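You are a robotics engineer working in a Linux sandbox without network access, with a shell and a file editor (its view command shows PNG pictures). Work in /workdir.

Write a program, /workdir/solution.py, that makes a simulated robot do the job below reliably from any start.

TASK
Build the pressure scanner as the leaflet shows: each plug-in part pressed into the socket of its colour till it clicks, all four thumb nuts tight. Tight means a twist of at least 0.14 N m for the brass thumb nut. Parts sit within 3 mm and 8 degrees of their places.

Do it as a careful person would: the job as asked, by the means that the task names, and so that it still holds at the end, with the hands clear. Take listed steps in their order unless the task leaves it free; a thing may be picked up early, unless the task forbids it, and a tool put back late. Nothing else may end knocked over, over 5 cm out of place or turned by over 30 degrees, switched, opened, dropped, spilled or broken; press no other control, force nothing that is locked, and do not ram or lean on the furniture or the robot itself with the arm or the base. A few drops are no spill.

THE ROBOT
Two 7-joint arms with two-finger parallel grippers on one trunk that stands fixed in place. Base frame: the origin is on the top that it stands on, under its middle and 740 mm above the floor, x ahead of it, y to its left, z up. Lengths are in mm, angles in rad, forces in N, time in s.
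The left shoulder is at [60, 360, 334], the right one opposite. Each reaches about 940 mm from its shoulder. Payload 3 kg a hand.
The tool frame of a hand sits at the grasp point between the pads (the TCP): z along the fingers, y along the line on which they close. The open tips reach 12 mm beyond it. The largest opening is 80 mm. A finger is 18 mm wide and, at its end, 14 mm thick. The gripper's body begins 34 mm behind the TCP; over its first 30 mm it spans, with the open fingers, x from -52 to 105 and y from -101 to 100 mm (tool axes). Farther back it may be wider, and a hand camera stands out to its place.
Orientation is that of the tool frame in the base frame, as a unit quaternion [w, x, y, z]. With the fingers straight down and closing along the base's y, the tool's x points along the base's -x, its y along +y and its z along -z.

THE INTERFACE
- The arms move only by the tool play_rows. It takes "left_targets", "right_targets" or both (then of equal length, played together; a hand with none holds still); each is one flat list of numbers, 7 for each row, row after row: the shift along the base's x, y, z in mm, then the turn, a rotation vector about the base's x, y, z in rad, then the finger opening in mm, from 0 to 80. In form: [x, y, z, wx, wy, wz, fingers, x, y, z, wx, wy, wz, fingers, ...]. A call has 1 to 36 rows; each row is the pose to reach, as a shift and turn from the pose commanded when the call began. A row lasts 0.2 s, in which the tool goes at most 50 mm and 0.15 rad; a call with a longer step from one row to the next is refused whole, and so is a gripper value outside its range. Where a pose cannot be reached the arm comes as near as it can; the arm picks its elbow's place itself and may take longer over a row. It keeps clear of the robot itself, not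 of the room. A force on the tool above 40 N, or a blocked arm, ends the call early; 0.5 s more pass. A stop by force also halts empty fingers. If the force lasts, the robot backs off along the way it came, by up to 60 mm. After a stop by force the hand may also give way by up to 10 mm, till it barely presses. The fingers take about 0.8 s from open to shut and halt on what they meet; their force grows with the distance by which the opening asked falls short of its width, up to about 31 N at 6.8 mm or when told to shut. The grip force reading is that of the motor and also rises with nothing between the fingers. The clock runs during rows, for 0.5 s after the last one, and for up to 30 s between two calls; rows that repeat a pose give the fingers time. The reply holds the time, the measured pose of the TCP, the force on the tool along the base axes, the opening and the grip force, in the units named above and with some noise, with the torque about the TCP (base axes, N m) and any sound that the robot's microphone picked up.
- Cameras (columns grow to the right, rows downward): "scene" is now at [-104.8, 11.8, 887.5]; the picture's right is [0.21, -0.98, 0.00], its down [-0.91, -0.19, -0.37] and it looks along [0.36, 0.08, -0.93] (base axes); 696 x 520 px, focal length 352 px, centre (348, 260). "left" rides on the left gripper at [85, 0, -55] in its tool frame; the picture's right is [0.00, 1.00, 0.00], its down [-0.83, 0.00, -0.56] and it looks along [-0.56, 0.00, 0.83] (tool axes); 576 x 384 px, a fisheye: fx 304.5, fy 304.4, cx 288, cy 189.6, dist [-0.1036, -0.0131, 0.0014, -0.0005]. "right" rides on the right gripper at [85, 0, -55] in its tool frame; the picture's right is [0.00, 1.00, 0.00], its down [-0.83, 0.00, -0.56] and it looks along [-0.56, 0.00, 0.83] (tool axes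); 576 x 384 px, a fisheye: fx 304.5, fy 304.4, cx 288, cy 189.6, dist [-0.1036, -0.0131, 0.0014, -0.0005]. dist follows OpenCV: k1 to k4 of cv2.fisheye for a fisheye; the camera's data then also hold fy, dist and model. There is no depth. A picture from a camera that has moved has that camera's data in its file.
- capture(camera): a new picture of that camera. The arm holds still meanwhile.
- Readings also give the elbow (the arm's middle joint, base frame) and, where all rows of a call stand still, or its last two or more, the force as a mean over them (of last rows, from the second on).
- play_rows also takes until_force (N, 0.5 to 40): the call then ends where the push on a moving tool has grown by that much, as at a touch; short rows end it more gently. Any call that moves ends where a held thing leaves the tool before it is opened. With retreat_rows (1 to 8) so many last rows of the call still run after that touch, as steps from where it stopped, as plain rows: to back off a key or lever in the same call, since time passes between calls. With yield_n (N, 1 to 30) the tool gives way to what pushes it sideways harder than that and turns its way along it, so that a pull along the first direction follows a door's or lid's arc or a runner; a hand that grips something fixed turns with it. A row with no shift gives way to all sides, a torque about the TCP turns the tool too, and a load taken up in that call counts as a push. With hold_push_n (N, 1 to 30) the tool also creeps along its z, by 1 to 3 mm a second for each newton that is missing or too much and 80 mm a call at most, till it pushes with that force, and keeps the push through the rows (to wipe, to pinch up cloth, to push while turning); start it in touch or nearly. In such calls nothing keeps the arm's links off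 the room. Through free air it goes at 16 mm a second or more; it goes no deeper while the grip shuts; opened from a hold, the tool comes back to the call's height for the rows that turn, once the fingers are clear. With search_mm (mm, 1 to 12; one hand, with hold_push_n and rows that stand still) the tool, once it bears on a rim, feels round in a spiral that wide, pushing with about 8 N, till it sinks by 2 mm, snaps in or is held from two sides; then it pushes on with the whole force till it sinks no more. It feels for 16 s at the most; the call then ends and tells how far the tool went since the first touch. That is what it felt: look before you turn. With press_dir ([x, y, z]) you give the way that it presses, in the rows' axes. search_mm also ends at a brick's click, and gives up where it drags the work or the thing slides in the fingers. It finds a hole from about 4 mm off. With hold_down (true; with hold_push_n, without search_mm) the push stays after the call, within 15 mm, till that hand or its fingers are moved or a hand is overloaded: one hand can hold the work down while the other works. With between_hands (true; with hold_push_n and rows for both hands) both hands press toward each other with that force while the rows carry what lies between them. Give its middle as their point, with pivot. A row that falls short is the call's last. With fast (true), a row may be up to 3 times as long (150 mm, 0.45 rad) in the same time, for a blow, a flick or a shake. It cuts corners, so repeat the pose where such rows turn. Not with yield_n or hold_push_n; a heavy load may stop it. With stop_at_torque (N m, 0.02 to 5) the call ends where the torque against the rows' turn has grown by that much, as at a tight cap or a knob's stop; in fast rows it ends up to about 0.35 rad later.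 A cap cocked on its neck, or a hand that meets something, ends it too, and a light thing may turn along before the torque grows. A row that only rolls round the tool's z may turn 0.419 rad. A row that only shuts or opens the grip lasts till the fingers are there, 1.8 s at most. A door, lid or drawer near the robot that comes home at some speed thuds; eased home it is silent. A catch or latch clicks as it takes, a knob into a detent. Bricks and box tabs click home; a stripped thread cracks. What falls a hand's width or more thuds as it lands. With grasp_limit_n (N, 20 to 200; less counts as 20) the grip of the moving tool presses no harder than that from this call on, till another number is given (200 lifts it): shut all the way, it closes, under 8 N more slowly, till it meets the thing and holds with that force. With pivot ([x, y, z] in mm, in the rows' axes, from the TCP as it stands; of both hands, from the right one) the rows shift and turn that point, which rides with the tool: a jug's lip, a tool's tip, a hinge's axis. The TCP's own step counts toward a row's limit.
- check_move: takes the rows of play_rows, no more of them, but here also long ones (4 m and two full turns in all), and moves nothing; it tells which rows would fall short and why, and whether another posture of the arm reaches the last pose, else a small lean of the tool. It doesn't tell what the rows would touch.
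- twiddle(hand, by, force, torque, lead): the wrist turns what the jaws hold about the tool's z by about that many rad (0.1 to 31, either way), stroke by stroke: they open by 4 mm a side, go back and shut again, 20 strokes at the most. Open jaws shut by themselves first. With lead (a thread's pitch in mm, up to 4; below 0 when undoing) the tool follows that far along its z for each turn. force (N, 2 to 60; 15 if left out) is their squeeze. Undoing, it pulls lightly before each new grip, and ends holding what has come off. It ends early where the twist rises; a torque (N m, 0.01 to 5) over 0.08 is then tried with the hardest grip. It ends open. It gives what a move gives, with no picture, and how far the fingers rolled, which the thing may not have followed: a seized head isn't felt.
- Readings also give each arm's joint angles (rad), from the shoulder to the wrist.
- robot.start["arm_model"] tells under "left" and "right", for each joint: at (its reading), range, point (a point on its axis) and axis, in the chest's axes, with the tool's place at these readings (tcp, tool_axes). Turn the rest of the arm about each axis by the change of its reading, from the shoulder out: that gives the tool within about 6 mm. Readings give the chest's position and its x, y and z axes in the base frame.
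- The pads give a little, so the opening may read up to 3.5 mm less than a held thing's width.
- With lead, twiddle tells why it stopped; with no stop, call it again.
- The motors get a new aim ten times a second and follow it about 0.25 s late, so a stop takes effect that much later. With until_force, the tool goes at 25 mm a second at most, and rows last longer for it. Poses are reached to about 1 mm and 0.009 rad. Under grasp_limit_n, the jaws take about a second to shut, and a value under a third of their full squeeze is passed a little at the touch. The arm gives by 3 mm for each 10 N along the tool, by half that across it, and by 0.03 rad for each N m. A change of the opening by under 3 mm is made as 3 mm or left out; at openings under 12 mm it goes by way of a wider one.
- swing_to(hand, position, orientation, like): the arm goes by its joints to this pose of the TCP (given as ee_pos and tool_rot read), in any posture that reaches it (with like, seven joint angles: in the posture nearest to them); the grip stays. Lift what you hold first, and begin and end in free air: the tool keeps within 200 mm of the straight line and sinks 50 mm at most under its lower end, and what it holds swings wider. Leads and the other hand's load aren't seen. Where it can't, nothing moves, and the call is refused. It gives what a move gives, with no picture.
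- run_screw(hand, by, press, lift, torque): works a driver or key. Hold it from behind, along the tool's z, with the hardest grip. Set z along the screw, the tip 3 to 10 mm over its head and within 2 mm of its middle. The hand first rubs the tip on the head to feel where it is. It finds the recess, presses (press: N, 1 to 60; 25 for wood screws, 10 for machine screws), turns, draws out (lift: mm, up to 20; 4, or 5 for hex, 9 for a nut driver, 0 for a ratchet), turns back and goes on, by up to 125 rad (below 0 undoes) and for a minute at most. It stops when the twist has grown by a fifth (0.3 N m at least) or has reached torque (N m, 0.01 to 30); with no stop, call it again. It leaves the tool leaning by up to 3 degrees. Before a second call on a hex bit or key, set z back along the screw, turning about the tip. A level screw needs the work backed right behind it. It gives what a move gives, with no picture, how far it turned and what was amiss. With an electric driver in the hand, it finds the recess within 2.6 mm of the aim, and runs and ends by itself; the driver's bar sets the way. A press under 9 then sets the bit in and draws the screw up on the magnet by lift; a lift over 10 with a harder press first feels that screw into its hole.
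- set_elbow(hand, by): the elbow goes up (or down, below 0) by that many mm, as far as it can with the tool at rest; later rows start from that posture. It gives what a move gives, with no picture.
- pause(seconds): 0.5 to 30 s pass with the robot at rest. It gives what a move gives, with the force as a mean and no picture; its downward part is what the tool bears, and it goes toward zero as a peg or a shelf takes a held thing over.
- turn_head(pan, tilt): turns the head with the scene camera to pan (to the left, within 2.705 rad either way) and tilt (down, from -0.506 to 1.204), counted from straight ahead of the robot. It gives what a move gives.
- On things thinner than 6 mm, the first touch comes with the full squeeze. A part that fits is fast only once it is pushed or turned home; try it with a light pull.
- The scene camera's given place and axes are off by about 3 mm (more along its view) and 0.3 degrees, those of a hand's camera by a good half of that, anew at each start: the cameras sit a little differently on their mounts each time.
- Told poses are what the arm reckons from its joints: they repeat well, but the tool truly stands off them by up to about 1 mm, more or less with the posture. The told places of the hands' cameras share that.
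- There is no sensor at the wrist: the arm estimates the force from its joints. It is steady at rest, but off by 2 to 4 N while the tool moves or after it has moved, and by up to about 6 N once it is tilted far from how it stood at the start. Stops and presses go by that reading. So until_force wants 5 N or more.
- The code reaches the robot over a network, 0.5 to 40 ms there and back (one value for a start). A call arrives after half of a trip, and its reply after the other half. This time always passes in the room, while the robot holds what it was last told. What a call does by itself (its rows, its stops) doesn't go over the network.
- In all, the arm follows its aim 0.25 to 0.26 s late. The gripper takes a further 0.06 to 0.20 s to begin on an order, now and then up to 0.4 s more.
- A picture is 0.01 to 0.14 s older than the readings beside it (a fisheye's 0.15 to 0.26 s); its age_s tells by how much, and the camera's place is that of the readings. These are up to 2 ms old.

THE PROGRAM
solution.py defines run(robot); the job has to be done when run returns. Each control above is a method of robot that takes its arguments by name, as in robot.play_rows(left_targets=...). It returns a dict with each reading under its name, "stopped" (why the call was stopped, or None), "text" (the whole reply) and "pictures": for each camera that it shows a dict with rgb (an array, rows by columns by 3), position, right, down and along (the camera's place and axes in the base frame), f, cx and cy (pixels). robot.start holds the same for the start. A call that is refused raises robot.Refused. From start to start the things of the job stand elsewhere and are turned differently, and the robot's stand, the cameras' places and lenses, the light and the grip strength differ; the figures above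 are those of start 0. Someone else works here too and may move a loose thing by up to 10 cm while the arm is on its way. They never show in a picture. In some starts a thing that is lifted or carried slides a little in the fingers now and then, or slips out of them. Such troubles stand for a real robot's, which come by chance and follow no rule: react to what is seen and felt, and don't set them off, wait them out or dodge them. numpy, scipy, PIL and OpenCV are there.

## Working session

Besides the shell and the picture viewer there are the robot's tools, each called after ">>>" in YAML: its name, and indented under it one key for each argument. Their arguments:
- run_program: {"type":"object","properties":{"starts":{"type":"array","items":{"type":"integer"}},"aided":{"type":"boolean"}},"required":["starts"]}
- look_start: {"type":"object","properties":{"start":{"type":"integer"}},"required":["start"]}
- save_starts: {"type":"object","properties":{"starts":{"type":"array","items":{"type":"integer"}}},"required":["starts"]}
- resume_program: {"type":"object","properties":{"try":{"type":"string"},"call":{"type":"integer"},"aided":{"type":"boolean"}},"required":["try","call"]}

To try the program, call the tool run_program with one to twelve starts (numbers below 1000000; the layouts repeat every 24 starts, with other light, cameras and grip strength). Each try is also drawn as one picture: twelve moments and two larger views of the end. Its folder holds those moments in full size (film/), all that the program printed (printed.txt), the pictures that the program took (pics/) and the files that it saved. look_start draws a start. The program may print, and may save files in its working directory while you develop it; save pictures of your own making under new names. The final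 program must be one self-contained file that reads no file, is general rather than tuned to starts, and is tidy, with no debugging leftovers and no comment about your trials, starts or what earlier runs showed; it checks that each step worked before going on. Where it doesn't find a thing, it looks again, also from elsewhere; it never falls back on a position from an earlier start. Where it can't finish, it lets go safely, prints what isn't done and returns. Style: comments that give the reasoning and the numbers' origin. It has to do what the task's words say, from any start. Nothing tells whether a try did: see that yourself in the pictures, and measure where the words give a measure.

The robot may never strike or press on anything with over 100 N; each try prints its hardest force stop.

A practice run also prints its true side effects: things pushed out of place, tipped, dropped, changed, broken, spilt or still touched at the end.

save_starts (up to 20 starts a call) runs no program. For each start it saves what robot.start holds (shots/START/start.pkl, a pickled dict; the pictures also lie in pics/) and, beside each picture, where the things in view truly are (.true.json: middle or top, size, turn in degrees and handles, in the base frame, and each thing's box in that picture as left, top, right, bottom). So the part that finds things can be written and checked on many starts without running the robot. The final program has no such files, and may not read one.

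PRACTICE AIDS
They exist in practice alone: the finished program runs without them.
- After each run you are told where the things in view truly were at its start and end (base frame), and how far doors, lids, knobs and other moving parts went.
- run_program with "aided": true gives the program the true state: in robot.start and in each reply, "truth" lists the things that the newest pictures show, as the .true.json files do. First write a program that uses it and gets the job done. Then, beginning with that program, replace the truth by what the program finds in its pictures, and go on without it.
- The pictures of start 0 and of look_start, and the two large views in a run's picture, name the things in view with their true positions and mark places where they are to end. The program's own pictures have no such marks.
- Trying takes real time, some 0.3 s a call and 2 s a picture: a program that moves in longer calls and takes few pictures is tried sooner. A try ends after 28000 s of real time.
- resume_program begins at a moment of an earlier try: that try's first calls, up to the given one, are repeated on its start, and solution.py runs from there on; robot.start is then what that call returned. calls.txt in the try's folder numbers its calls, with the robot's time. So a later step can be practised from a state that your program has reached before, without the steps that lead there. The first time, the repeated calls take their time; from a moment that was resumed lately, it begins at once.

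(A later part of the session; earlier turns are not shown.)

```bash
cd /workdir && cat src/90_job.py; cat dev/mk.sh dev/hooks.py
```

```text
# -------------------------------------------------------------------------------------- the job

ATTEMPTS = 12  # for each step
PLUG_LENGTH = 6
PRESSES = (28, 33)  # push fits take up to 24 N, and the arm may overrate its push by 4 N or more
THREAD_START = 4.5  # a nut slips down its post till it is this far above its seat
THREAD_TURN = THREAD_START / 0.8 * 2 * math.pi  # an M5 thread has a pitch of 0.8
NUT_GRIP = 30  # the fingers then slip at 0.3 N m: twice the task's twist, yet too little to turn the base
# How far a part may be off: as it is gripped, and as it is seated, in the base's axes;
# while it is held, and if it has slid down or swivelled between the pads, in the tool's.
GRIPPED = (2, 2, 0.1, 0.02, 0.02, 0.02)
SEATED = (0.5, 0.5, 2, 0.03, 0.03, 0.03)
HELD = (0.5, 0.3, 0.2, 0.02, 0.02, 0.02)
SLID = (0.4, 0.3, 3, 0.03, 0.15, 0.02)


class Job:
    """Does the leaflet's steps, each till it is seen and felt to have worked."""

    def __init__(self, robot):
        self.link = Link(robot)
        self.space = Space([Arm(self.link, "right"), Arm(self.link, "left")])
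        self.lookout = Lookout(self.space)
        self.arm = self.space.arms[0]  # the one that handled a part last
        self.to_do = list(STEPS)
        self.set_down = False  # whether this step's part was let go in its place
        self.tries = 0  # with this grip: two at fitting it, then two at laying it down neatly
        self.wound = 0  # how far it has been turned, if it is a nut

    def build(self):
        self.persist(self.lookout.first_survey)
        while self.to_do:
            kind, place = self.to_do[0]
            self.space.mishaps, self.lookout.hint = [], None
            self.set_down, self.wound = False, 0
            if kind is NUT:
                self.persist(self.install, kind, np.add(place, THREAD_START * Z))
                self.persist(self.tighten, place)
            else:
                self.persist(self.install, kind, place)
            self.add_to_work(kind, place)
            self.to_do.pop(0)

    def persist(self, action, *arguments):
        for _ in range(ATTEMPTS):
            try:
                return action(*arguments)
            except (Setback, self.link.robot.Refused) as setback:
                print(f"Trying again: {setback}.")
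                self.back_off()
        raise Impasse("there were too many setbacks")

    def seat(self, place):
        return self.lookout.base_pose @ pose_of(place)

    def install(self, kind, place):
        """Gets a part into its place, from wherever it lies or is held."""
        eye = None
        for _ in range(2 * self.set_down):  # it may be there after all
            view = self.lookout.look_at(centre_of(kind, self.seat(place)), 170, [0, 0.3, PLUMB], away_from=eye)
            if self.shows_fitted(view, kind, place):
                return
            eye = view.eye
        self.set_down = False
        for _ in range(4):  # enough to move it into the open and turn it off its head
            if not self.arm.held:
                self.pick(kind, self.lookout.find(kind), place)
            self.tries += 1
            if self.tries <= 2:
                self.fit(kind, place)
                return
            self.lay_down(self.fitter(kind, place), anyhow=self.tries > 4)
        raise Setback(f"the {kind.name} cannot be gripped squarely")

    def fitter(self, kind, place):
        """The arm that is better placed to fit a part; in doubt, the one at work."""
        grasp = grasps(kind, np.eye(4))[0]
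        return min(self.space.arms,
                   key=lambda arm: fittings(self.space, grasp, self.seat(place), arm)[1].min() + (arm is not self.arm))

    @property
    def clicked(self):
        return any("snap" in sound or "click" in sound for sound in self.link.sounds)

    def add_to_work(self, kind, place):
        lookout = self.lookout
        lookout.work = lookout.work._replace(shape=lookout.work.shape.joined(kind.shape, place))
        if kind.large:
            lookout.work = lookout.work._replace(shade=kind.shade, patch=kind.patch, least=0.13)
            lookout.loose_boards.pop(0)
            self.space.things.pop(kind.name, None)
        self.space.things[BASE.name] = lookout.work.shape, lookout.base_pose

    # Taking up and laying down

    def pick(self, kind, match, place):
        grasp, arm, joints = choose_grasp(self.space, kind, match, self.seat(place))
        self.arm, self.tries = arm, 0 if grasp.square else 2
        arm.grip(grasp.opening)
        self.space.travel(arm, joints)
        view = arm.look()
        close = found_again(kind.shape, match.pose, view, GRIPPED)
        if close.fit < 0.17:  # a part scores from 0.25 in its place, and the bare table under 0.05
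            self.space.mishaps.append((arm, arm.aim))
            raise Setback(f"the {kind.name} is no longer where it was")
        overturned = match.pose @ OVERTURNED[0]
        if kind is NUT and found_again(NUT.shape, overturned, view, GRIPPED).fit > 1.2 * close.fit:
            match.pose = squared_up(NUT, overturned)  # from this near, its collar shows
            self.pick(kind, match, place)
            return
        pose = shifted(match.pose, centre_of(kind, close.pose) - centre_of(kind, match.pose))
        tool = pose @ inverse(grasp.hold)
        arm.move(above(tool, 28))
        short = arm.feel(tool)
        if short > 1:
            arm.move(above(arm.tool, 0.5))
        if distance(arm.tool, tool) > 3:
            self.space.mishaps.append((arm, tool))
            raise Setback(f"the fingers did not get down round the {kind.name}")
        arm.grip(0)
        if not self.grips(grasp.width, grasp.opening - 8):  # a skewed part may jam by its corners
            arm.grip(grasp.opening)
            self.space.mishaps.append((arm, tool))
            raise Setback(f"the fingers did not close on the {kind.name}")
        # Closing centres the part between the pads, wherever the hand came to stand.
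        slip = placed(inverse(arm.tool), tool[None, :3, 3])[0] * [1, 0, 1]
        arm.held = grasp._replace(hold=shifted(grasp.hold, slip))
        self.see_grip()
        self.lookout.emptied.append(centre_of(kind, pose))
        self.space.things.pop(kind.name, None)
        arm.move(shifted(arm.aim, RISE * Z), step=12)
        self.check_hold()

    def see_grip(self):
        """Notes how far off the pads' middle a part was gripped, before it is lifted and can slide."""
        view, grasp = self.arm.look(), self.arm.held
        guesses = view.tool @ shifted(grasp.hold, np.outer([-2, 0, 2], X))
        match = closest_of(Match(grasp.kind.shape, guess, [view], GRIPPED, spans=WIDE) for guess in guesses)
        off = centre_of(grasp.kind, inverse(view.tool) @ match.pose) - centre_of(grasp.kind, grasp.hold)
        if match.edges > 0.3 and np.linalg.norm(off) < 3.5:
            self.arm.held = grasp._replace(hold=shifted(grasp.hold, off))

    def grips(self, width, widest=0):
        return width - 3.5 < self.arm.gap < max(width, widest) + 1.5  # the pads give by up to 3.5 mm

    def check_hold(self):
        arm = self.arm
        if arm.lost_load:
            name, arm.held, self.lookout.hint = arm.held.kind.name, None, np.append(arm.tool[:2, 3], 15)
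            raise Setback(f"the {name} slipped out of the fingers")

    def lay_down(self, taker, anyhow=False):
        arm = self.arm
        tools, costs = layings(self.lookout, arm, taker)
        tool = tools[self.space.go_to_best([arm], shifted(tools, RISE * Z), costs)[1]]
        self.see_hold()
        grasp = arm.held
        arm.move(shifted(tool, (CLUTTER + 2) * Z))
        arm.feel(shifted(tool, -8 * Z))
        lowest = placed(arm.tool, np.vstack([hand_points(arm.gap), arm.load]))[:, 2].min()
        if lowest > 5.5 and not anyhow:  # the lowest rail is 6 high
            self.space.mishaps.append((arm, shifted(tool, RISE * Z)))
            raise Setback(f"something lies where the {grasp.kind.name} was to be laid")
        arm.move(shifted(arm.tool, 0.3 * Z))
        self.lookout.hint = centre_of(grasp.kind, arm.tool @ grasp.hold)
        self.let_go(arm.gap + RELEASE)
        arm.move(shifted(arm.aim, RISE * Z), step=15)

    def let_go(self, opening):
        self.arm.grip(opening)
        self.arm.held = None

    def back_off(self):
        """Raises any low hand into free air, and notes whether a part was lost."""
        for arm in self.space.arms:
            lowest = placed(arm.tool, np.vstack([hand_points(arm.gap), arm.load]))[:, 2].min()
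            if lowest < POST_TOP and self.space.clearance(arm, arm.joints[None])[0] < 12:
                arm.feel(shifted(arm.aim, min(POST_TOP + 12 - lowest, RISE) * Z), step=5)
        with contextlib.suppress(Setback):
            self.check_hold()

    # Fitting

    def see_hold(self):
        """Takes a view past the held part, if any, and notes how that sits in the fingers now."""
        self.check_hold()
        view, grasp = self.arm.look(), self.arm.held
        if not grasp:
            return view
        shape, guess, axes = grasp.kind.shape, view.tool @ grasp.hold, view.tool[:3, :3]
        stayed = Match(shape, guess, [view], GRIPPED, axes)
        slides = grid([0], [0], [0, 3, 6], [0], np.arange(-5, 6) / 10, [0])
        poses = nudged(guess, slides, np.array(grasp.kind.pinch), axes)
        likeliest = poses[np.argsort(-agreement(shape, poses, [view])[0])[:3]]
        slid = closest_of(Match(shape, pose, [view], SLID, axes, WIDE) for pose in [*poses[slides[:, 4] == 0], *likeliest])
        if slid.fit > max(1.3 * stayed.fit, 0.25):
            hold = inverse(view.tool) @ slid.pose
            pitch = np.clip(grasp.pitch - turn_between(grasp.hold, hold)[1], LOWEST_PITCH, HIGHEST_PITCH)
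            self.arm.held = grasp._replace(hold=hold, pitch=pitch)
            raise Setback(f"the {grasp.kind.name} has shifted in the fingers")
        return view.past(guess, shape.solids)

    def see_work(self, view):
        """Brings the base's pose up to date. If it has been moved, seeks it from high up and either side."""
        work = self.lookout.work
        if self.lookout.track(work.shape, view):
            return
        middle, axes, views = self.lookout.base_pose[:3, 3], hand_axes(circle(16)), []
        for side in (-1, 1):
            tools = pose_of(middle + 200 * Z + side * (self.aside + 70) * axes[..., 1], axes)
            with contextlib.suppress(Setback):
                self.space.go_to_best([self.arm], tools)
                views.append(self.see_hold())
        if views:
            self.lookout.place_large(work, views, middle - 250, middle + 250)
        raise Setback("the base is no longer where it was")

    @property
    def aside(self):
        """A held board hides what is under it, so the camera has to look from this far beside."""
        return np.abs(self.arm.load[:, 1]).max() + 70 if self.arm.held and self.arm.held.kind.large else 0

    def line_up(self, kind, place):
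        """Carries the held part over its seat; returns the tool pose that puts it there."""
        arm, rise = self.arm, over_posts(kind, self.seat(place))
        tools, costs = fittings(self.space, arm.held, self.seat(place), arm)
        tool = tools[costs.argmin()]
        self.space.go_to_best([arm], shifted(tool, rise + np.outer([-self.aside, self.aside], tool[:3, 1])))
        self.see_work(self.see_hold())
        tools, costs = fittings(self.space, arm.held, self.seat(place))
        nearest = np.argmax(tools[:, :3, 1] @ tool[:3, 1])
        if costs[nearest] == np.inf or tools[nearest, 2, 2] > -math.cos(0.3) or not self.grips(arm.held.width):
            self.tries = 2
            raise Setback(f"the {kind.name} cannot be fitted as it is held")
        arm.move(shifted(tools[nearest], rise), step=20)
        if kind.large:
            self.see_hold()
        return tools[nearest]

    def fit(self, kind, place):
        arm = self.arm
        self.insert(kind, self.line_up(kind, place), PLUG_LENGTH if kind.plug else POST_TOP - place[2])
        self.set_down, self.lookout.hint = True, centre_of(kind, arm.tool @ arm.held.hold)
        self.let_go(arm.held.width + 4.5)  # wider, the fingers would catch on the neighbours
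        self.check_fitted(kind, place)

    def insert(self, kind, tool, depth):
        """Lowers the held part that deep over its posts, or presses it that deep into its socket."""
        arm, self.link.sounds = self.arm, []

        def height():
            return arm.tool[2, 3] - tool[2, 3]

        force = 12 if kind.plug else 8  # enough to slide in on a chamfer
        arm.move(shifted(tool, (depth + 7) * Z), step=12)
        arm.feel(shifted(tool, -2.5 * Z), step=1, force=force)
        if height() > 3.2 and not self.clicked:  # it may bear on a rim
            arm.search(force)
            if 3.2 < height() < depth - 1.5 and not kind.plug:
                arm.feel(shifted(arm.aim, -(height() + 2.5) * Z), step=1, force=force)
        for press in PRESSES if kind.plug else []:
            if height() < depth - 0.8 and not self.clicked:
                arm.feel(shifted(arm.aim, -(press * GIVE[2] + depth) * Z), step=1, force=press)
        self.check_hold()
        # A click may go unheard; but a plug that stays all the way down after such presses has latched.
        if height() > (1.5 if kind.plug else 3.2) and not self.clicked:
            raise Setback(f"the {kind.name} did not go home")
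        arm.move(shifted(arm.tool, 0.3 * Z))

    def check_fitted(self, kind, place):
        """Draws the hand up off a part and makes sure that it stays in its place."""
        self.arm.move(shifted(self.arm.aim, 40 * Z), step=15)
        view = self.arm.look()
        if not self.shows_fitted(view, kind, place):
            raise Setback(f"the {kind.name} is not seen in its place")

    def shows_fitted(self, view, kind, place):
        """Whether the view shows the part within the task's 3 mm and 8 degrees of its place."""
        work = self.lookout.work.shape

        def is_seated():
            seat = self.seat(place)
            match = Match(kind.shape.set_on(work, place), seat, [view], SEATED, spans=WIDE)
            askew = math.degrees(np.linalg.norm(turn_between(match.pose, seat)))
            # An empty post scores up to 0.3. Less will do for a plug that has been heard to click.
            return match.fit > (0.2 if self.clicked else 0.33) and distance(match.pose, seat) < 3 and askew < 8

        # If not at first sight, the base may have been dragged along a little.
        return is_seated() or (self.lookout.track(work.joined(kind.shape, place), view) and is_seated())

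    # Tightening

    def stroke(self):
        """The longest run of rolls, from where the hand is, for which it has room and reach."""
        arm, chain = self.arm, self.arm.chain
        rolls = np.sort((spread(chain.low[6] + 0.15, chain.high[6] - 0.15, 0.1) - arm.joints[6]) * chain.sense[6])
        joints = arm.joints + np.outer(rolls * chain.sense[6], np.eye(7)[6])
        hands = hands_at(chain.links(joints)[:, -1], arm.gap)
        room = np.minimum(self.space.arm_clearance(arm, joints), self.space.distance(hands, BASE.name).min(1))
        here = np.abs(rolls).argmin()
        run = np.cumsum(room < min(10, room[here] - 1))
        free = rolls[run == run[here]][int(run[here] > 0):]
        return free[0], free[-1]

    def tighten(self, place):
        """Runs a nut down its post, stroke by stroke, till the fingers slip on it."""
        grasp = grasps(NUT, np.eye(4))[0]
        tools, costs = fittings(self.space, grasp, self.seat(place))
        self.arm, index = self.space.go_to_best(self.space.arms, shifted(tools, 45 * Z), costs)
        self.space.mishaps.append((self.arm, self.arm.aim))  # should this try fail, the next is another
        self.arm.grip(grasp.opening)
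        self.see_work(self.arm.look())
        if self.arm.feel(fittings(self.space, grasp, self.seat(place))[0][index], step=3) > 2:
            raise Setback("the fingers did not get down round the thumb nut")
        limit = self.wound + 1.5 * THREAD_TURN
        while not self.twist(grasp.width):
            if self.wound > limit:
                raise Setback("the thumb nut did not get tight")
        self.check_fitted(NUT, place)

    def twist(self, width):
        """Turns the nut on by one stroke; tells whether it is tight."""
        arm, (start, end) = self.arm, self.stroke()
        if end - start < 1.1:
            raise Setback("the hand has no room to turn")
        arm.move(shifted(arm.aim, 6 * Z))  # open, the fingers would catch on the sockets beside the nut
        arm.roll(start)
        arm.feel(shifted(arm.aim, -6 * Z))
        arm.grip(0, grasp_limit_n=NUT_GRIP)
        wrist = arm.joints[6]
        try:
            if not self.grips(width):
                raise Setback("the fingers did not close on the thumb nut")
            if self.wound < 0.85 * THREAD_TURN:
                arm.roll(end - start, stop_at_torque=0.6)  # more than that, and the hand has met something
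            elif self.is_tight():
                return True
            else:
                arm.roll(end - start - 1, step=0.25, stop_at_torque=0.25)  # it is about to meet its seat
            return False
        finally:
            self.wound += abs(arm.joints[6] - wrist)
            arm.grip(width + 5.5, grasp_limit_n=200)

    def is_tight(self):
        """Turns the gripped nut on by 1 rad, unless it stands fast.

        The arm's torque reading wanders by as much as the task's twist, but the fingers tell it:
        the nut has eight flats, and its corners force the pads apart only at a twist of
        diameter * sin(22.5 degrees) * grip force. That is 0.16 N m at 24 N, before any friction.
        """
        gaps = [self.arm.gap]
        for _ in range(10):
            self.arm.roll(0.1)
            gaps.append(self.arm.gap)
            if gaps[-1] - min(gaps) > 0.45:  # two steps of the reading; a corner makes three
                return True
        return False

    def finish(self):
        """Lays down what is still held and takes the hands out of the way."""
        with contextlib.suppress(Impasse):
            self.persist(lambda: self.arm.held and self.lay_down(self.arm, anyhow=True))
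        for arm in self.space.arms:
            with contextlib.suppress(Impasse):
                self.persist(self.space.park, arm)


def run(robot):
    job = Job(robot)
    try:
        job.build()
        print("The pressure scanner is built.")
    except Impasse as impasse:
        print(f"Stopped, as {impasse}. Not done: {', '.join(kind.name for kind, _ in job.to_do)}.")
    job.finish()
cd /workdir; cat src/*.py dev/hooks.py > solution.py; for l in "$@"; do echo "$l" >> solution.py; done; python3 -c "import solution" && rm -f log.txt

# ---- development hooks
import pickle, traceback
np.set_printoptions(precision=1, suppress=True, linewidth=200)
_L = open('log.txt', 'w'); _S = {'n': 0, 'calls': 0, 'job': None}
def log(*a):
    j = _S['job']; print(f"{j.link.readings['time'] if j else 0:6.1f} c{_S['calls']}", *a, file=_L, flush=True)
def fp(P): return f"{P[:3,3]} yaw {math.degrees(yaw_of(P)):.0f} tilt {math.degrees(math.acos(np.clip(P[2,2],-1,1))):.1f}"
def wrap(owner, name, after=None, before=None):
    f = globals()[name] if owner is None else getattr(owner, name)
    def g(*a, **k):
        if before: before(*a, **k)
        try: r = f(*a, **k)
        except Exception as e:
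            if not getattr(e, 'logged', 0): e.logged = 1; log('!!', name, type(e).__name__, str(e)[:200])
            raise
        if after: after(r, *a, **k)
        return r
    globals().__setitem__(name, g) if owner is None else setattr(owner, name, g)
def _call(r, link, control, **k):
    _S['calls'] += 1; R = link.readings; side = k.get('hand') or ('left' if 'left_targets' in k else 'right')
    o = {a: b for a, b in k.items() if a in ('until_force', 'hold_push_n', 'search_mm', 'stop_at_torque')}
    log('   .', control[:5], side[0], np.array(R[side + '_ee_pos']), 'F', np.array(R[side + '_force']), 'gap', R[side + '_finger_gap'], o or '', r and 'STOP ' + str(r)[:110] or '', R.get('heard') and 'HEARD ' + str(R['heard']) or '')
wrap(Link, 'call', _call)
_vi = View.__init__
def _init(self, picture, gap, *a): _vi(self, picture, gap, *a); self.raw = picture, gap
View.__init__ = _init
def _look(v, arm):
    _S['calls'] += 1; _S['n'] += 1; v.n = _S['n']; j = _S['job']
    pickle.dump(dict(picture=v.raw[0], gap=v.raw[1], side=arm.side, mount=arm.mount, table=arm.table, truth=_S.get('truth'), done=len(STEPS)-len(j.to_do), joints={a.side: a.joints for a in j.space.arms},
                     things={k: p for k, (s, p) in j.space.things.items()}, hold=arm.held and arm.held.hold), open(f'v{v.n:03d}.pkl', 'wb'))
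    log('  view', v.n, arm.side, v.eye)
wrap(Arm, 'look', _look)
wrap(Job, '__init__', lambda r, j, robot: _S.update(job=j))
wrap(None, 'rest_fit', lambda m, k, g, vs: log('  fit', k.name, [v.n for v in vs], f'q{m.quality:.2f} e{m.edges:.2f} c{m.colours:.2f}', fp(m.pose), _err(k, m.pose)))
def _err(k, P):
    t = _true(k, P); return f"ERR {centre_of(k, P) - t['centre']} tilt {t['tilt']}" if t else ''
wrap(None, 'choose_grasp', lambda r, *a: log('GRASP', r[1].side, f'cost {r[0].cost:.1f} square {r[0].square} lay {r[0].pitch:.2f} open {r[0].opening}', fp(a[2].pose @ inverse(r[0].hold)), 'room', a[0].arm_clearance(r[1], r[2][None])))
wrap(Job, 'install', before=lambda j, k, p: log('STEP', len(STEPS) - len(j.to_do), k.name, p))
_M = []
def _q(m): return f'f{m.fit:.2f} e{m.edges:.2f} c{m.colours:.2f}'
def _best(ms): return max(ms, key=lambda m: m.fit)
def _matched(r, m, shape, guess, views, spreads, *a, **k):
    import sys; f = sys._getframe(2); fn = f.f_code.co_qualname
    if fn == 'Job.see_hold': _M.clear()
    _M.append(m); j = _S['job']
    if fn.startswith('Job.see_hold') and len(_M) == 7: _hold(views[0], j)
    if fn.startswith('Job.shows_fitted'): log('  seated', _q(m), fp(inverse(guess) @ m.pose))
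    del _M[:-8]
wrap(Match, '__init__', _matched)
wrap(None, 'found_again', lambda b, s, g, v, sp: log('  work', _q(b), fp(b.pose), _err(BASE, b.pose)) if sp is LEVEL else log('  hover', _q(b), (b.pose - g)[:3, 3], _err(_S['job'].to_do[0][0], b.pose)))
wrap(Job, 'see_work')
def _true(kind, pose):
    c = centre_of(kind, pose); T = [t for t in _S.get('truth') or [] if kind.name.split()[0] in t['name']]
    return min(T, key=lambda t: np.linalg.norm(t['centre'] - c)) if T else None
def _hold(v, j):
    k, h = j.arm.held.kind, j.arm.held.hold
    def d(m): P = inverse(v.tool) @ m.pose; return f"{_q(m)} {(P @ np.append(k.pinch,1) - h @ np.append(k.pinch,1))[:3]} {np.degrees(turn_between(h, P))[1]:.0f}"
    t = _true(k, v.tool @ h)
    log('  hold', d(_M[0]), '| slid', d(_best(_M[1:])), t and f"TRUE {(t['centre'] - centre_of(k, v.tool @ h)) @ v.tool[:3, :3]} tilt {t['tilt']}")
wrap(Job, 'see_hold')
wrap(Job, 'insert', lambda r, j, k, t, d: log('  INSERTED off', j.arm.tool[:3, 3] - t[:3, 3]), lambda j, k, t, d: log('  insert at', fp(t)))
for _n in ('pick', 'lay_down', 'fit', 'tighten', 'check_fitted', 'line_up'): wrap(Job, _n)
def _nut(j):
    t = _true(NUT, shifted(j.arm.tool, -6 * Z)); return t and (t['centre'], t['yaw'])
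wrap(Job, 'is_tight', lambda r, j: _S.setdefault('tw', []).append(f"{j.wound:.0f}:{'T' if r else '-'}F{j.arm.reading('finger_force'):.0f}"))
wrap(Job, 'tighten', lambda r, j, p: log('  TIGHT', *_S.pop('tw'), (_true(NUT, j.seat(p)) or {}).get('centre')))
wrap(Job, 'see_grip', lambda r, j: log('  grip', j.arm.gap, j.arm.reading('finger_force'), _q(_best(_M[-3:])), (j.arm.held.hold - _S['h'])[:3, 3]), lambda j: _S.update(h=j.arm.held.hold))
def _state(r, j, *a):
    pickle.dump(dict(left=len(j.to_do) - 1, base=j.lookout.base_pose), open('state.pkl', 'wb')); log('DONE', a[0].name)
wrap(Job, 'add_to_work', _state)
_run = run
SKIP = 0
def run(robot):
    cap = robot.capture
    class R:
        def __getattr__(self, n): return getattr(robot, n)
        def capture(self, **k):
            r = cap(**k); _S['truth'] = r.get('truth'); return r
    if SKIP:
        def skip(r, j, robot):
            j.space.things['base'] = BASE.shape, pose_of([2000, 0, 0])
            for _ in range(SKIP): j.add_to_work(*j.to_do.pop(0))
        wrap(Job, '__init__', skip)
    try: _run(R())
    except Exception: log(traceback.format_exc()); raise
    log('END')
_print = print
def print(*a, **k):
    if 'file' in k: return _print(*a, **k)
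    log('PRINT', *a)
    if a != _S.get('last'): _print(*a)
    _S['last'] = a
```

```bash
cd /workdir && cat src/30_view.py src/35_match.py src/40_find.py
```

```text
# ------------------------------------------------------------------------------------- pictures

# The hand camera in the tool frame (its axes: right, down, along), from the robot's description.
CAMERA = pose_of([85, 0, -55], np.array([[0, -0.8275, -0.5615], [1, 0, 0], [0, -0.5615, 0.8275]]))
EDGE_CONTRAST = 0.9  # about three times what the cameras' grain gives in find_edges


def hand_boxes(gap):
    """What of the hand can block its camera's sight: body, finger roots and fingertips."""
    boxes = [[[-21, -104, -100], [21, 104, -33]]]
    for side in (-1, 1):
        for half_width, inner, outer, back, front in ((12, 0, 29, -40, -9), (10, -1.5, 17, -10, 12)):
            low, high = sorted((side * (gap / 2 + inner), side * (gap / 2 + outer)))
            boxes.append([[-half_width, low, back], [half_width, high, front]])
    return np.array(boxes, float)


def sample(image, pixels):
    """Bilinear values of an image at an array of (column, row) places."""
    flat = pixels.reshape(-1, 2).astype(np.float32)
    padded = np.zeros((-(-(len(flat) + 1) // 1024) * 1024, 2), np.float32)  # remap limits a side
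    padded[:len(flat)] = flat
    values = cv2.remap(image, padded.reshape(-1, 1024, 2), None, cv2.INTER_LINEAR,
                       borderMode=cv2.BORDER_REPLICATE)
    return values.reshape(len(padded), -1)[:len(flat)].reshape(pixels.shape[:-1] + image.shape[2:])


class View:
    """A hand camera's picture. mount is the camera's true place relative to the told one."""

    def __init__(self, picture, gap, mount=np.eye(4), table=None):
        axes = np.column_stack([picture["right"], picture["down"], picture["along"]])
        self.told = pose_of(picture["position"], Rotation.from_matrix(axes).as_matrix())
        self.pose, self.table = self.told @ mount, table
        self.focal = np.array([picture["f"], picture["fy"]])
        self.centre = np.array([picture["cx"], picture["cy"]]) - 0.5
        self.fisheye = picture["dist"]
        self.rgb = cv2.GaussianBlur(np.asarray(picture["rgb"], np.float32), (0, 0), 0.6)
        self.tool = self.told @ inverse(CAMERA)
        self.screens = [(self.tool, hand_boxes(gap))]  # (pose, boxes) of what stands in the way

    def past(self, pose, boxes):
        """The same view, knowing that these boxes hide what is behind them."""
        view = copy.copy(self)
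        view.screens = [*self.screens, (pose, boxes)]
        for outdated in ("open", "votes"):
            vars(view).pop(outdated, None)
        return view

    @property
    def eye(self):
        return self.pose[:3, 3]

    def eye_in(self, pose):
        return (self.eye - pose[:3, 3]) @ pose[:3, :3]

    def _radius(self, angle):
        angle = np.minimum(angle, 1.45)
        return angle * np.polyval([*self.fisheye[::-1], 1], angle * angle)

    def project(self, points):
        local = (points - self.eye) @ self.pose[:3, :3]
        off_axis = np.hypot(local[..., 0], local[..., 1]) + 1e-9
        scale = self._radius(np.arctan2(off_axis, local[..., 2])) / off_axis
        return self.centre + self.focal * local[..., :2] * scale[..., None]

    def rays(self, pixels):
        offset = (np.asarray(pixels, float) - self.centre) / self.focal
        angles = np.linspace(0, 1.39, 400)
        angle = np.interp(np.linalg.norm(offset, axis=-1), self._radius(angles), angles)[..., None]
        return np.concatenate([unit(offset) * np.sin(angle), np.cos(angle)], -1) @ self.pose[:3, :3].T

    def at_height(self, pixels, height):
        rays = self.rays(pixels)
        return self.eye + rays * ((height - self.eye[2]) / np.minimum(rays[..., 2:], -1e-3))

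    def within(self, pixels, margin=3):
        size = np.array(self.rgb.shape[1::-1])
        inside = ((pixels > margin) & (pixels < size - 1 - margin)).all(-1)
        # The fisheye's image is a circle as wide as the picture.
        return inside & (np.linalg.norm(pixels - self.centre, axis=-1) < size[0] / 2 - 3 - margin)

    def sees(self, points):
        seen = self.within(self.project(points))
        for pose, boxes in self.screens:
            seen[seen] = ~behind_boxes(placed(inverse(pose), points[seen]), self.eye_in(pose), boxes).any(1)
        return seen

    def open(self):
        """A mask of the pixels that show the scene, and not the hand or the lens's rim."""
        rows, columns = self.rgb.shape[:2]
        pixels = grid(inner(0, rows, 3), inner(0, columns, 3))[:, ::-1] - 0.5
        seen = self.sees(self.eye + 300 * self.rays(pixels)).reshape(round(rows / 3), -1)
        return cv2.resize(seen.astype(np.float32), (columns, rows))

    def shades(self):
        return shades_of(self.rgb, self.table)

    def votes(self):
        """The pictures of all SHADES, one under the other: 1 for, -1 against, 0 where hidden."""
        return np.vstack([(2 * shade - 1) * self.open for shade in self.shades.values()])

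    def outline(self, shape, pose):
        """The shape's edge points in sight, with their pixels, normals in the picture and weights."""
        points, tangents, weights = shape.edges_seen(self.eye_in(pose))
        seen = self.sees(placed(pose, points))
        points, tangents, weights = points[seen], tangents[seen], weights[seen]
        world = placed(pose, points)
        pixels = self.project(world)
        along = self.project(world + turned(pose, tangents)) - pixels
        # An edge that runs toward the camera covers fewer pixels and counts for less.
        length = np.linalg.norm(np.cross(turned(pose, tangents), unit(world - self.eye)), axis=1)
        return points, pixels, unit(along)[:, ::-1] * [1, -1], weights * length

    def find_edges(self, pixels, normals, span):
        """How far along each normal (within span pixels) the likeliest edge lies, and how sure."""
        steps = np.arange(-span - 1, span + 1.25, 0.5)
        line = pixels[:, None] + steps[:, None] * normals[:, None]
        aside = normals[:, None, ::-1] * [1, -1]
        profile = sum(sample(self.rgb, line + k * aside) for k in (-1, 0, 1)) / 3
        # Contrast relative to brightness, so that the edges of black parts count too.
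        slope = np.linalg.norm(profile[:, 2:] - profile[:, :-2], axis=2)
        slope /= np.sqrt(profile.mean((1, 2)) + 10)[:, None]
        before, here, after = slope[:, :-2], slope[:, 1:-1], slope[:, 2:]
        offset = steps[2:-2] + 0.25 * (before - after) / np.minimum(before - 2 * here + after, -1e-6)
        sure = np.where((here >= before) & (here > after), here ** 2 / (here ** 2 + EDGE_CONTRAST ** 2), 0)
        best = np.argmax(sure * here ** 0.25 * np.exp(-(steps[2:-2] / span) ** 2), axis=1)
        rows = np.arange(len(pixels))
        return np.clip(offset[rows, best], -span - 1, span + 1), sure[rows, best]


# The free rim of a finger's dark pad as the hand camera sees it, in the tool frame, hand open.
PAD_OUTLINE = np.array([[9.56, 43, 8.77], [9.56, 48.7, 8.77], [9.56, 48.7, -5.14],
                        [-9.56, 48.7, -5.14], [-9.56, 43, -5.14]])


def find_mount(views):
    """How a hand camera sits off its told place, from where its pictures show the open pads."""
    brightness = np.mean([view.rgb.mean(2) for view in views], 0)  # the background averages out
    view, points, normals = views[0], [], []
    for side in (-1, 1):
        corners = placed(view.tool, PAD_OUTLINE * [1, side, 1])
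        for start, end in zip(corners, corners[1:]):
            points += list(np.linspace(start, end, 14)[2:-2])
            normals += [side * unit(view.project(end) - view.project(start))[::-1] * [1, -1]] * 10
    shift = np.zeros(3)
    for step, width in ((0.8, 2), (0.25, 1), (0.06, 0.7)):
        shifts = shift + step * grid(*[np.arange(-8, 9)] * 3)
        pixels = view.project(np.array(points) - turned(view.told, shifts)[:, None])
        contrast = np.subtract(*(sample(brightness, pixels + out * np.array(normals)) for out in (width, -width)))
        shift = shifts[np.arcsinh(contrast / 20).sum(1).argmax()]
    return pose_of(shift)


# ------------------------------------------------------------------------------------- matching

EDGE_NOISE = 0.7  # pixels; more than the scatter, since neighbouring samples err alike
VIEW_SLACK = 0.7  # the arm reckons its place differently by about this much in another posture
NARROW, WIDE = (4, 2.5, 1.5, 1.5), (7, 4, 2.5, 1.5, 1.5)  # pixels searched, round by round
RANDOM = np.random.default_rng(0)


def settle(shape, views, arrange, spreads, spans):
    """Fits the shape's edges to those in the pictures by robust Gauss-Newton steps.

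    arrange(values) gives the shape's pose for each view; the values start at zero and are
    expected to stay within their spreads. Each span is one round of matching, that many pixels
    wide. Returns the values and the share of the edges that were found.
    """
    values = np.zeros(len(spreads))
    prior = np.diag(1 / np.square(spreads))
    nudges = np.diag(np.asarray(spreads) * 1e-3)
    for span in spans:
        outlines = [view.outline(shape, pose) for view, pose in zip(views, arrange(values))]
        weights = np.concatenate([outline[3] for outline in outlines])
        if weights.sum() < 8:
            return values, 0.0
        found = [view.find_edges(*outline[1:3], span) for view, outline in zip(views, outlines)]
        offsets, sure = map(np.concatenate, zip(*found))
        jacobian = np.column_stack([
            np.concatenate([((view.project(placed(pose, points)) - pixels) * normals).sum(1)
                            for view, pose, (points, pixels, normals, _)
                            in zip(views, arrange(values + nudge), outlines)]) / nudge.sum()
            for nudge in nudges])
        step = np.zeros_like(values)
        for _ in range(4):
            trust = weights * sure / (1 + ((offsets - jacobian @ step) / (0.4 * span)) ** 2) ** 2
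            weighted = jacobian.T * trust / EDGE_NOISE ** 2
            step = np.linalg.solve(weighted @ jacobian + prior, weighted @ offsets - prior @ values)
        values = values + step
        share = float(np.average(sure * np.exp(-(offsets - jacobian @ step) ** 2), weights=weights))
    return values, share


def agreement(shape, poses, views):
    """For each pose: the area in sight that has the right shade less the rest, and all of it."""
    points = placed(poses, shape.faces[:, :3])
    upward = poses[:, 2, :3] @ shape.faces[:, 3:6].T > 0.55
    shades = np.where(upward, shape.faces[:, 8], shape.faces[:, 9])
    telling = shades != list(SHADES).index("mirror")
    score = total = 0
    for view in views:
        sight = np.einsum("nij,ni->nj", poses[:, :3, :3], view.eye - poses[:, :3, 3]) - shape.middle
        areas = np.array([shape.areas_seen(k) for k in (sight @ DIRECTIONS.T).argmax(1)]) * telling
        seen = areas > 0
        pixels = np.clip(view.project(points[seen]), 0, np.array(view.open.shape[::-1]) - 1)
        owner = np.nonzero(seen)[0]
        total = total + np.bincount(owner, areas[seen] * sample(view.open, pixels), len(poses))
        pixels[:, 1] += len(view.open) * shades[seen]
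        score = score + np.bincount(owner, areas[seen] * sample(view.votes, pixels), len(poses))
    return score, total


def climb(shape, poses, views, spreads, axes=np.eye(3)):
    """Improves each pose's agreement by random steps, which shrink as the worse poses drop out."""
    for count, scale in ((60, 1), (30, 1), (20, 0.7), (12, 0.5), (10, 0.4), (8, 0.3), (6, 0.2)):
        steps = RANDOM.normal(size=(len(poses), np.clip(400 // len(poses), 4, 80), 6)) * spreads * scale
        steps[:, 0] = 0
        tries = nudged(poses[:, None], steps, shape.middle, axes)
        scores = agreement(shape, tries.reshape(-1, 4, 4), views)[0].reshape(len(poses), -1)
        poses = tries[np.arange(len(poses)), scores.argmax(1)][np.argsort(-scores.max(1))[:count]]
    return poses


class Match:
    """A shape fitted to pictures by its edges, and how well edges and colours bear it out.

    The pose is the one seen in the last view; the spreads tell how far from the guess it may be.
    """

    def __init__(self, shape, guess, views, spreads, axes=np.eye(3), spans=NARROW):
        def arrange(values):
            pose = nudged(guess, values[:6], shape.middle, axes)
            return [shifted(pose, slack) for slack in values[6:].reshape(-1, 3)] + [pose]

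        values, self.edges = settle(shape, views, arrange, [*spreads] + [VIEW_SLACK] * 3 * (len(views) - 1), spans)
        poses = arrange(values)
        score, total = sum(np.ravel(agreement(shape, pose[None], [view])) for pose, view in zip(poses, views))
        self.pose, self.views = poses[-1], views
        self.colours = score / max(total, 20)  # a few square millimetres in sight prove nothing
        self.quality = self.edges * max(self.colours, 0)
        # Where the thing is known to be about there, colours count less: glare and shade spoil them.
        self.fit = self.edges * (1 + self.colours) / 2


def best_of(matches):
    return max(matches, key=lambda match: match.quality)


def closest_of(matches):
    return max(matches, key=lambda match: match.fit)


def found_again(shape, guess, view, spreads):
    """The Match of a thing that should stand within a few millimetres of the guess."""
    guesses = [guess, *climb(shape, np.array([guess] * 10), [view], (3, 3, 0, 0, 0, spreads[5] / 3))[:2]]
    return closest_of(Match(shape, pose, [view], spreads, spans=WIDE) for pose in guesses)


# -------------------------------------------------------------------------------------- finding

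# How far a fit may stray from its guess: shifts along, then turns about x, y and z.
FREE = (2, 2, 2, 0.12, 0.12, 0.12)
LEVEL = (2, 2, 2, 0.003, 0.003, 0.12)
ON_TABLE = (2, 2, 0.06, 0.002, 0.002, 0.12)
# Upright, on either side, on its head, and leaning on something.
LIES = rotation(np.array([0 * X, X, Y, 2 * X, X / 2, Y / 2]) * math.pi / 2)
OVERTURNED = pose_of(np.outer([12, 15.6], Z), rotation(math.pi * X))  # a nut, about its middle or its head's


def squared_up(kind, pose):
    """Of the poses in which a round part looks the same, the one with z most upward and y level."""
    if not kind.round:
        return pose
    up = pose[:3, 2] * (-1 if kind is SPACER and pose[2, 2] < 0 else 1)
    across = unit(np.cross(Z, up) if abs(up[2]) < 0.995 else np.cross(up, X))
    axes = np.column_stack([np.cross(across, up), across, up])
    return pose_of(centre_of(kind, pose) - axes @ kind.shape.middle, axes)


def centre_of(kind, pose):
    return placed(pose, kind.shape.middle[None])[..., 0, :]


def levelled(kind, pose):
    """The pose tipped till the nearest of its axes is plumb."""
    axis = np.abs(pose[2, :3]).argmax()
    up = pose[:3, axis] * np.sign(pose[2, axis])
    turn = unit(np.cross(up, Z)) * math.acos(min(up[2], 1))
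    return nudged(pose, np.array([0, 0, 0, *turn]), kind.shape.middle)


def on_table(kind, poses):
    return shifted(poses, -placed(poses, kind.shape.points)[..., 2:].min(-2) * Z)


def rest_fit(kind, guesses, views):
    """Fits a part at rest: leaning on something, level on something, or level on the table."""
    match = best_of(Match(kind.shape, guess, views, FREE) for guess in guesses)
    leaning = squared_up(kind, match.pose)
    level = levelled(kind, leaning)
    lean = np.linalg.norm(turn_between(leaning, level)) * kind.patch
    height = level[2, 3] - on_table(kind, level)[2, 3]
    if height < 3.5:  # the lowest rail is 6 high
        sight = sum(unit(view.eye - level[:3, 3]) for view in views)  # along it the fit is least sure
        plain = Match(kind.shape, shifted(level, -height * sight / sight[2]), views, ON_TABLE)
    else:
        plain = Match(kind.shape, level, views, LEVEL)
    # A free fit always gains a little by following noise, so it has to be clearly better.
    if lean < 1.3 or height < -1 or match.quality < 1.15 * plain.quality:
        match = plain
    match.pose = squared_up(kind, match.pose)
    return match


def locate(kind, views, spot):
    """The best match for a part of this kind whose patch was seen at the spot."""
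    lies = LIES[:1] if kind.large else LIES
    axes = (rotation(np.outer(circle(144 // len(lies)), Z))[:, None] @ lies).reshape(-1, 3, 3)
    raised = pose_of(spot - 5 * Z - axes @ kind.shape.middle, axes)
    guesses = np.concatenate([raised, on_table(kind, raised)])
    if kind.large:
        guesses = climb(kind.shape, guesses, views, (8, 8, 5, 0.1, 0.1, 0.1))
    match = rest_fit(kind, climb(kind.shape, guesses, views, np.multiply(FREE, [1] * 3 + [9 / kind.patch] * 3)), views)
    return best_of([match, rest_fit(NUT, match.pose @ OVERTURNED, views)]) if kind is NUT else match


def paint(picture, view, pose, boxes, value):
    """Paints over boxes, with 2 mm to spare, in a picture that belongs to the view."""
    for box in boxes:
        pixels = view.project(placed(pose, grid(*np.linspace(box[0] - 2, box[1] + 2, 5).T)))
        cv2.fillConvexPoly(picture, cv2.convexHull(pixels.round().astype(np.int32)), value)


def unexplained(view, shade, things):
    """The view's picture of a shade, without what known things (shape, pose) have of it."""
    picture = view.shades[shade].copy()
    for shape, pose in things:
        having = (shape.faces[:, 8:] == list(SHADES).index(shade)).any(1)
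        boxes = shape.solids if shape is LEAFLET else shape.solids[np.unique(shape.faces[having, 6]).astype(int)]
        paint(picture, view, pose, boxes, 0)
    return picture


def plan_view(views, pictures, xs, ys, height):
    """The pictures laid onto a level plane; those that look straight down on a place count most."""
    points, sums = grid(xs, ys, [height]), 0
    for view, picture in zip(views, pictures):
        weight = unit(view.eye - points)[:, 2:] ** 6
        sums = sums + weight * sample(np.dstack([picture * view.open, view.open]), view.project(points))
    return (sums[:, 0] / (sums[:, 1] + 1e-3)).reshape(len(xs), -1)


def spots(kind, views, things, low, high, heights):
    """Places between the corners low and high where the kind's patch stands out, and how clearly."""
    cell = kind.patch / 3
    xs, ys = (np.arange(low[k], high[k], cell) for k in (0, 1))

    def contrast(shade, size):
        radius = np.hypot(*np.mgrid[-6:7, -6:7]) * kind.patch / size / 3
        inside, around = radius <= 1, (radius > 1.3) & (radius <= 2)
        kernel = inside / inside.sum() - around / around.sum()
        pictures = [unexplained(view, shade, things) for view in views]
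        return np.array([cv2.filter2D(plan_view(views, pictures, xs, ys, z), -1, kernel) for z in heights])

    layers = contrast(kind.shade, kind.patch)
    if kind is CONTROLLER:  # rails and holders are as colourless, but lack its bright lid
        layers *= 1 + np.maximum(contrast("light", 8), 0)
    response = layers.max(0)
    i, j = np.nonzero((response > 0.3) & (response == cv2.dilate(response, np.ones((9, 9)))))
    places = np.column_stack([xs[i], ys[j], np.take(heights, layers.argmax(0)[i, j])])
    free = body_distance(places) > 0
    return places[free], response[i, j][free]


# The leaflet leans back at 60 degrees on its stand. Its frame lies in the middle of its lower
# edge with x up the sheet; the block takes in the stand behind it.
LEAFLET = Shape(100).block((153, 0), (306, 424), -170, 0, None)
LEAFLET_LEAN = pose_of(axes=rotation(-math.pi / 3 * Y))


def find_leaflet(views):
    """The leaflet's pose, from where the table shows beside its lower edge and its sides."""
    foot = pose_of(500 * X)
    # Search all that lies ahead, pin down the lower edge, slide along it, and polish.
    for step, counts in ((16, (12, 18, 4)), (4, (5, 0, 4)), (4, (1, 60, 1)), (1.5, (3, 3, 3))):
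        tries = grid(*(np.arange(-n, n + 1) for n in counts)) * step
        feet, scores = foot @ level_pose(tries * [1, 1, 0], tries[:, 2] / 250), 0
        for outward in (-1, 1):
            off = outward * (0.6 * step + 1)
            rim = np.vstack([grid([-off], spread(-190, 190, 40), [0]),
                             grid(spread(20, 140, 40), [-210 - off, 210 + off], [0])])
            for view in views:
                bare = (2 * view.shades["table"] - 1) * view.open
                scores = scores + outward * sample(bare, view.project(placed(feet @ LEAFLET_LEAN, rim))).sum(1)
        foot = feet[scores.argmax()]
    return foot @ LEAFLET_LEAN


# From the table's far right corner: the wall, and to the left another kit with a leaflet of its own.
ROOM = Shape(2000).block((500, 0), (1000, 4000), 0, 2000, None).block((-417, 1585), (275, 1000), 0, 70, None)
ROOM.block((-417, 1850), (275, 1000), 0, 150, None).block((-117, 1795), (235, 1000), 0, 270, None)
TABLE_DEPTH = 820


def find_corner(views):
    """The far right corner of the table, whose edges run along the base's axes."""
    xs, ys = np.arange(300, 900, 3), np.arange(-1000, 600, 3)
    bare = plan_view(views, [view.shades["table"] for view in views], xs, ys, 0) > 0.5
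    return np.array([xs[bare.sum(1) > 30].max(), ys[bare.sum(0) > 30].min(), 0])
```

```bash
cd /workdir && cat dev/sub.py dev/lg; ls; ls tries 2>/dev/null | tail; dev/lg 040_22 -a -g 'STOP .*force|PRINT' | head -50
```

```text
def sub(f,a,b):
    import glob
    f=glob.glob(f'/workdir/src/{f}*')[0] if isinstance(f,int) else f
    s=open(f).read(); assert s.count(a)==1,(f,a,s.count(a)); open(f,'w').write(s.replace(a,b))
def between(f,a,b,new):
    """Replaces from the start of a up to the start of b (or the end)."""
    import glob
    f=glob.glob(f'/workdir/src/{f}*')[0] if isinstance(f,int) else f
    s=open(f).read(); assert s.count(a)==1,(f,a,s.count(a)); i=s.index(a); k=s.index(b,i+1) if b else len(s); open(f,'w').write(s[:i]+new+s[k:])
#!/usr/bin/env python3
# lg RUN [from_call to_call] [-a all calls] [-g regex]
import sys,re,glob
a=sys.argv[1:]; al='-a' in a; a=[x for x in a if x!='-a']; g=None
if '-g' in a: i=a.index('-g'); g=a[i+1]; del a[i:i+2]
ds=sorted(glob.glob('/workdir/runs/'+(a[0].replace('_','_start') if '_' in a[0] else a[0]+'_*')),key=lambda d:int(d.split('start')[1])); lo,hi=(int(a[1]),int(a[2])) if len(a)>2 else (0,1e9)
for d in ds:
  for l in open(d+'/log.txt'):
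    m=re.match(r'\s*[\d.]+ c(\d+) (.*)',l)
    if not m:
        if not g: print(l.rstrip())
        continue
    c,t=int(m.group(1)),m.group(2)
    if not lo<=c<=hi: continue
    if g:
        if not re.search(g,t): continue
    elif not al and (t.startswith('  view') or t.startswith('PRINT') or (t.startswith('   .') and 'STOP' not in t and 'HEARD' not in t)): continue
    t=re.sub(r'stopped in row \d+ \(\w+ hand\): ','',t).replace('the force on the tool changed by as much as was asked','touch').replace("{'until_force': 6}",'uf'); t=re.sub(r'; the commanded po.*?(?= HEARD|$)','',t)
    print((d.split('start')[1]+':' if len(ds)>1 else '')+f'c{c}',re.sub(r'\[ ','[',re.sub(' +',' ',t)).strip()[:190])
dev
pics
runs
shots
solution.py
src
start0
c43 . play_ r [271.6 107.2 71.5] F [1.4 0.3 0.5] gap 13.4 {'until_force': 8} STOP touch
c75 . play_ l [239.8 51.8 45.4] F [-0.7 0.8 1.6] gap 17.3 {'until_force': 12} STOP touch
c76 . play_ l [239.8 52. 44. ] F [0.8 0.9 0.5] gap 17.2 {'until_force': 28} STOP touch HEARD snap
c102 . play_ l [396.7 321.1 18. ] F [-2.1 2.5 2.9] gap 17.1 uf STOP touch
c126 . play_ r [237. 85.4 44. ] F [-0.4 1.2 -0.5] gap 17.2 {'until_force': 28} STOP touch HEARD snap
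c148 . play_ r [233.7 118.2 46. ] F [0.8 -0.6 1.1] gap 17.2 {'until_force': 12} STOP touch
c149 . play_ r [233.4 118.2 45.1] F [-1.6 -4.2 1.1] gap 17.2 {'until_force': 28} STOP touch HEARD snap
c175 . play_ l [379.1 -206.9 18.5] F [-0.6 0.7 3.6] gap 20.1 uf STOP touch
c199 . play_ r [230.7 149.5 47.8] F [-0.1 -1.1 -0.4] gap 17.2 {'until_force': 12} STOP touch
c201 . play_ r [230. 146.6 44. ] F [-0.4 0.2 1.5] gap 17.2 {'until_force': 28} STOP touch HEARD snap
c223 . play_ r [299.2 171.2 41.1] F [1.2 -0.9 0.7] gap 11.2 {'until_force': 8} STOP touch
c244 . play_ r [315.5 50.1 72.8] F [0.1 -2.1 -0.1] gap 10.7 {'until_force': 8} STOP touch
c267 . play_ r [266.8 42.9 74.4] F [0.7 -1.5 0.1] gap 10.7 {'until_force': 8} STOP touch
c290 . play_ r [252.1 165.4 71.6] F [0.3 0.2 -2.6] gap 11.1 {'until_force': 8} STOP touch
c311 . swing r [467.3 -348.3 81.5] F [-8.9 0.5 6.9] gap 19.5 STOP stopped (right hand): the force on the tool passed its limit at 49 N (the readings are from after the stop); t
c311 PRINT Trying again: the arm was stopped on its way.
c314 . play_ r [443.1 -410.4 64.8] F [-7.4 1.4 3.3] gap 19.5 STOP the force on the tool passed its limit at 41 N (the readings are from after the
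c315 . play_ r [443. -410.1 62.9] F [-3.8 1.2 0.5] gap 19.5 uf STOP touch
c315 PRINT Trying again: something lies where the logger board was to be laid.
c317 . swing r [479.5 -401.7 93.5] F [-5.7 1.7 3.4] gap 19.4 STOP stopped (right hand): the force on the tool passed its limit at 50 N (the readings are from after the stop); t
c317 PRINT Trying again: the arm was stopped on its way.
c321 . play_ r [416. -319.6 48.2] F [-2.3 0.1 2. ] gap 19.4 uf STOP touch
c343 . play_ r [283.5 111.6 70.7] F [2.2 -1.7 -0.1] gap 19.4 {'until_force': 8} STOP touch
c366 . play_ r [299.5 172. 73.1] F [1.8 -0.8 1.3] gap 16.6 {'until_force': 8} STOP touch
c449 . play_ r [317.9 50.3 73.4] F [1.1 0.3 -0.1] gap 15.9 {'until_force': 8} STOP touch
c529 . play_ r [267.8 41.4 72.5] F [-0.4 -1.7 0. ] gap 16.9 {'until_force': 8} STOP touch
c612 . swing r [456. -323.2 83.3] F [-3.1 1.7 1.5] gap 16.8 STOP stopped (right hand): the force on the tool passed its limit at 40 N (the readings are from after the stop); t
c612 PRINT Trying again: the arm was stopped on its way.
c613 . swing r [463.4 -333.1 85.4] F [-3.1 2.1 -0.5] gap 16.8 STOP stopped (right hand): the force on the tool passed its limit at 40 N (the readings are from after the stop); t
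c613 PRINT Trying again: the arm was stopped on its way.
c614 . swing r [455.8 -380.8 67.7] F [1.6 0.5 -1.5] gap 16.8 STOP stopped (right hand): the force on the tool passed its limit at 40 N (the readings are from after the stop); t
c614 PRINT Trying again: the arm was stopped on its way.
c618 . play_ r [482.6 -465.3 60.5] F [-2.2 1.4 1. ] gap 16.8 STOP the force on the tool passed its limit at 40 N (the readings are from after the
c619 . play_ r [482.4 -465.4 58.3] F [-1.8 -0.6 -1.2] gap 16.8 uf STOP touch
c640 . play_ r [250.6 163.2 72.1] F [0.6 -1. -0.6] gap 15.9 {'until_force': 8} STOP touch
c726 . play_ l [418.4 -200.4 20. ] F [-0.8 0.2 2.8] gap 19.4 uf STOP touch
c750 . play_ r [287.4 82.3 73.8] F [1. 0.5 -0.7] gap 19.2 {'until_force': 12} STOP touch
c752 . play_ r [286.5 80.5 70. ] F [-0.6 -1.5 -0.3] gap 19.2 {'until_force': 28} STOP touch HEARD snap
c775 . play_ r [281.1 121.2 78.4] F [-1.4 0.4 0.8] gap 18.9 {'until_force': 12} STOP touch
c776 PRINT Trying again: the controller did not go home.
c781 . play_ r [282.2 121.2 78.2] F [-2.5 0.7 1. ] gap 18.9 {'until_force': 12} STOP touch
c783 . play_ r [281.9 119.9 71.1] F [0.6 -1.9 -0.2] gap 18.9 {'until_force': 28} STOP touch HEARD snap
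c787 PRINT The pressure scanner is built.
```

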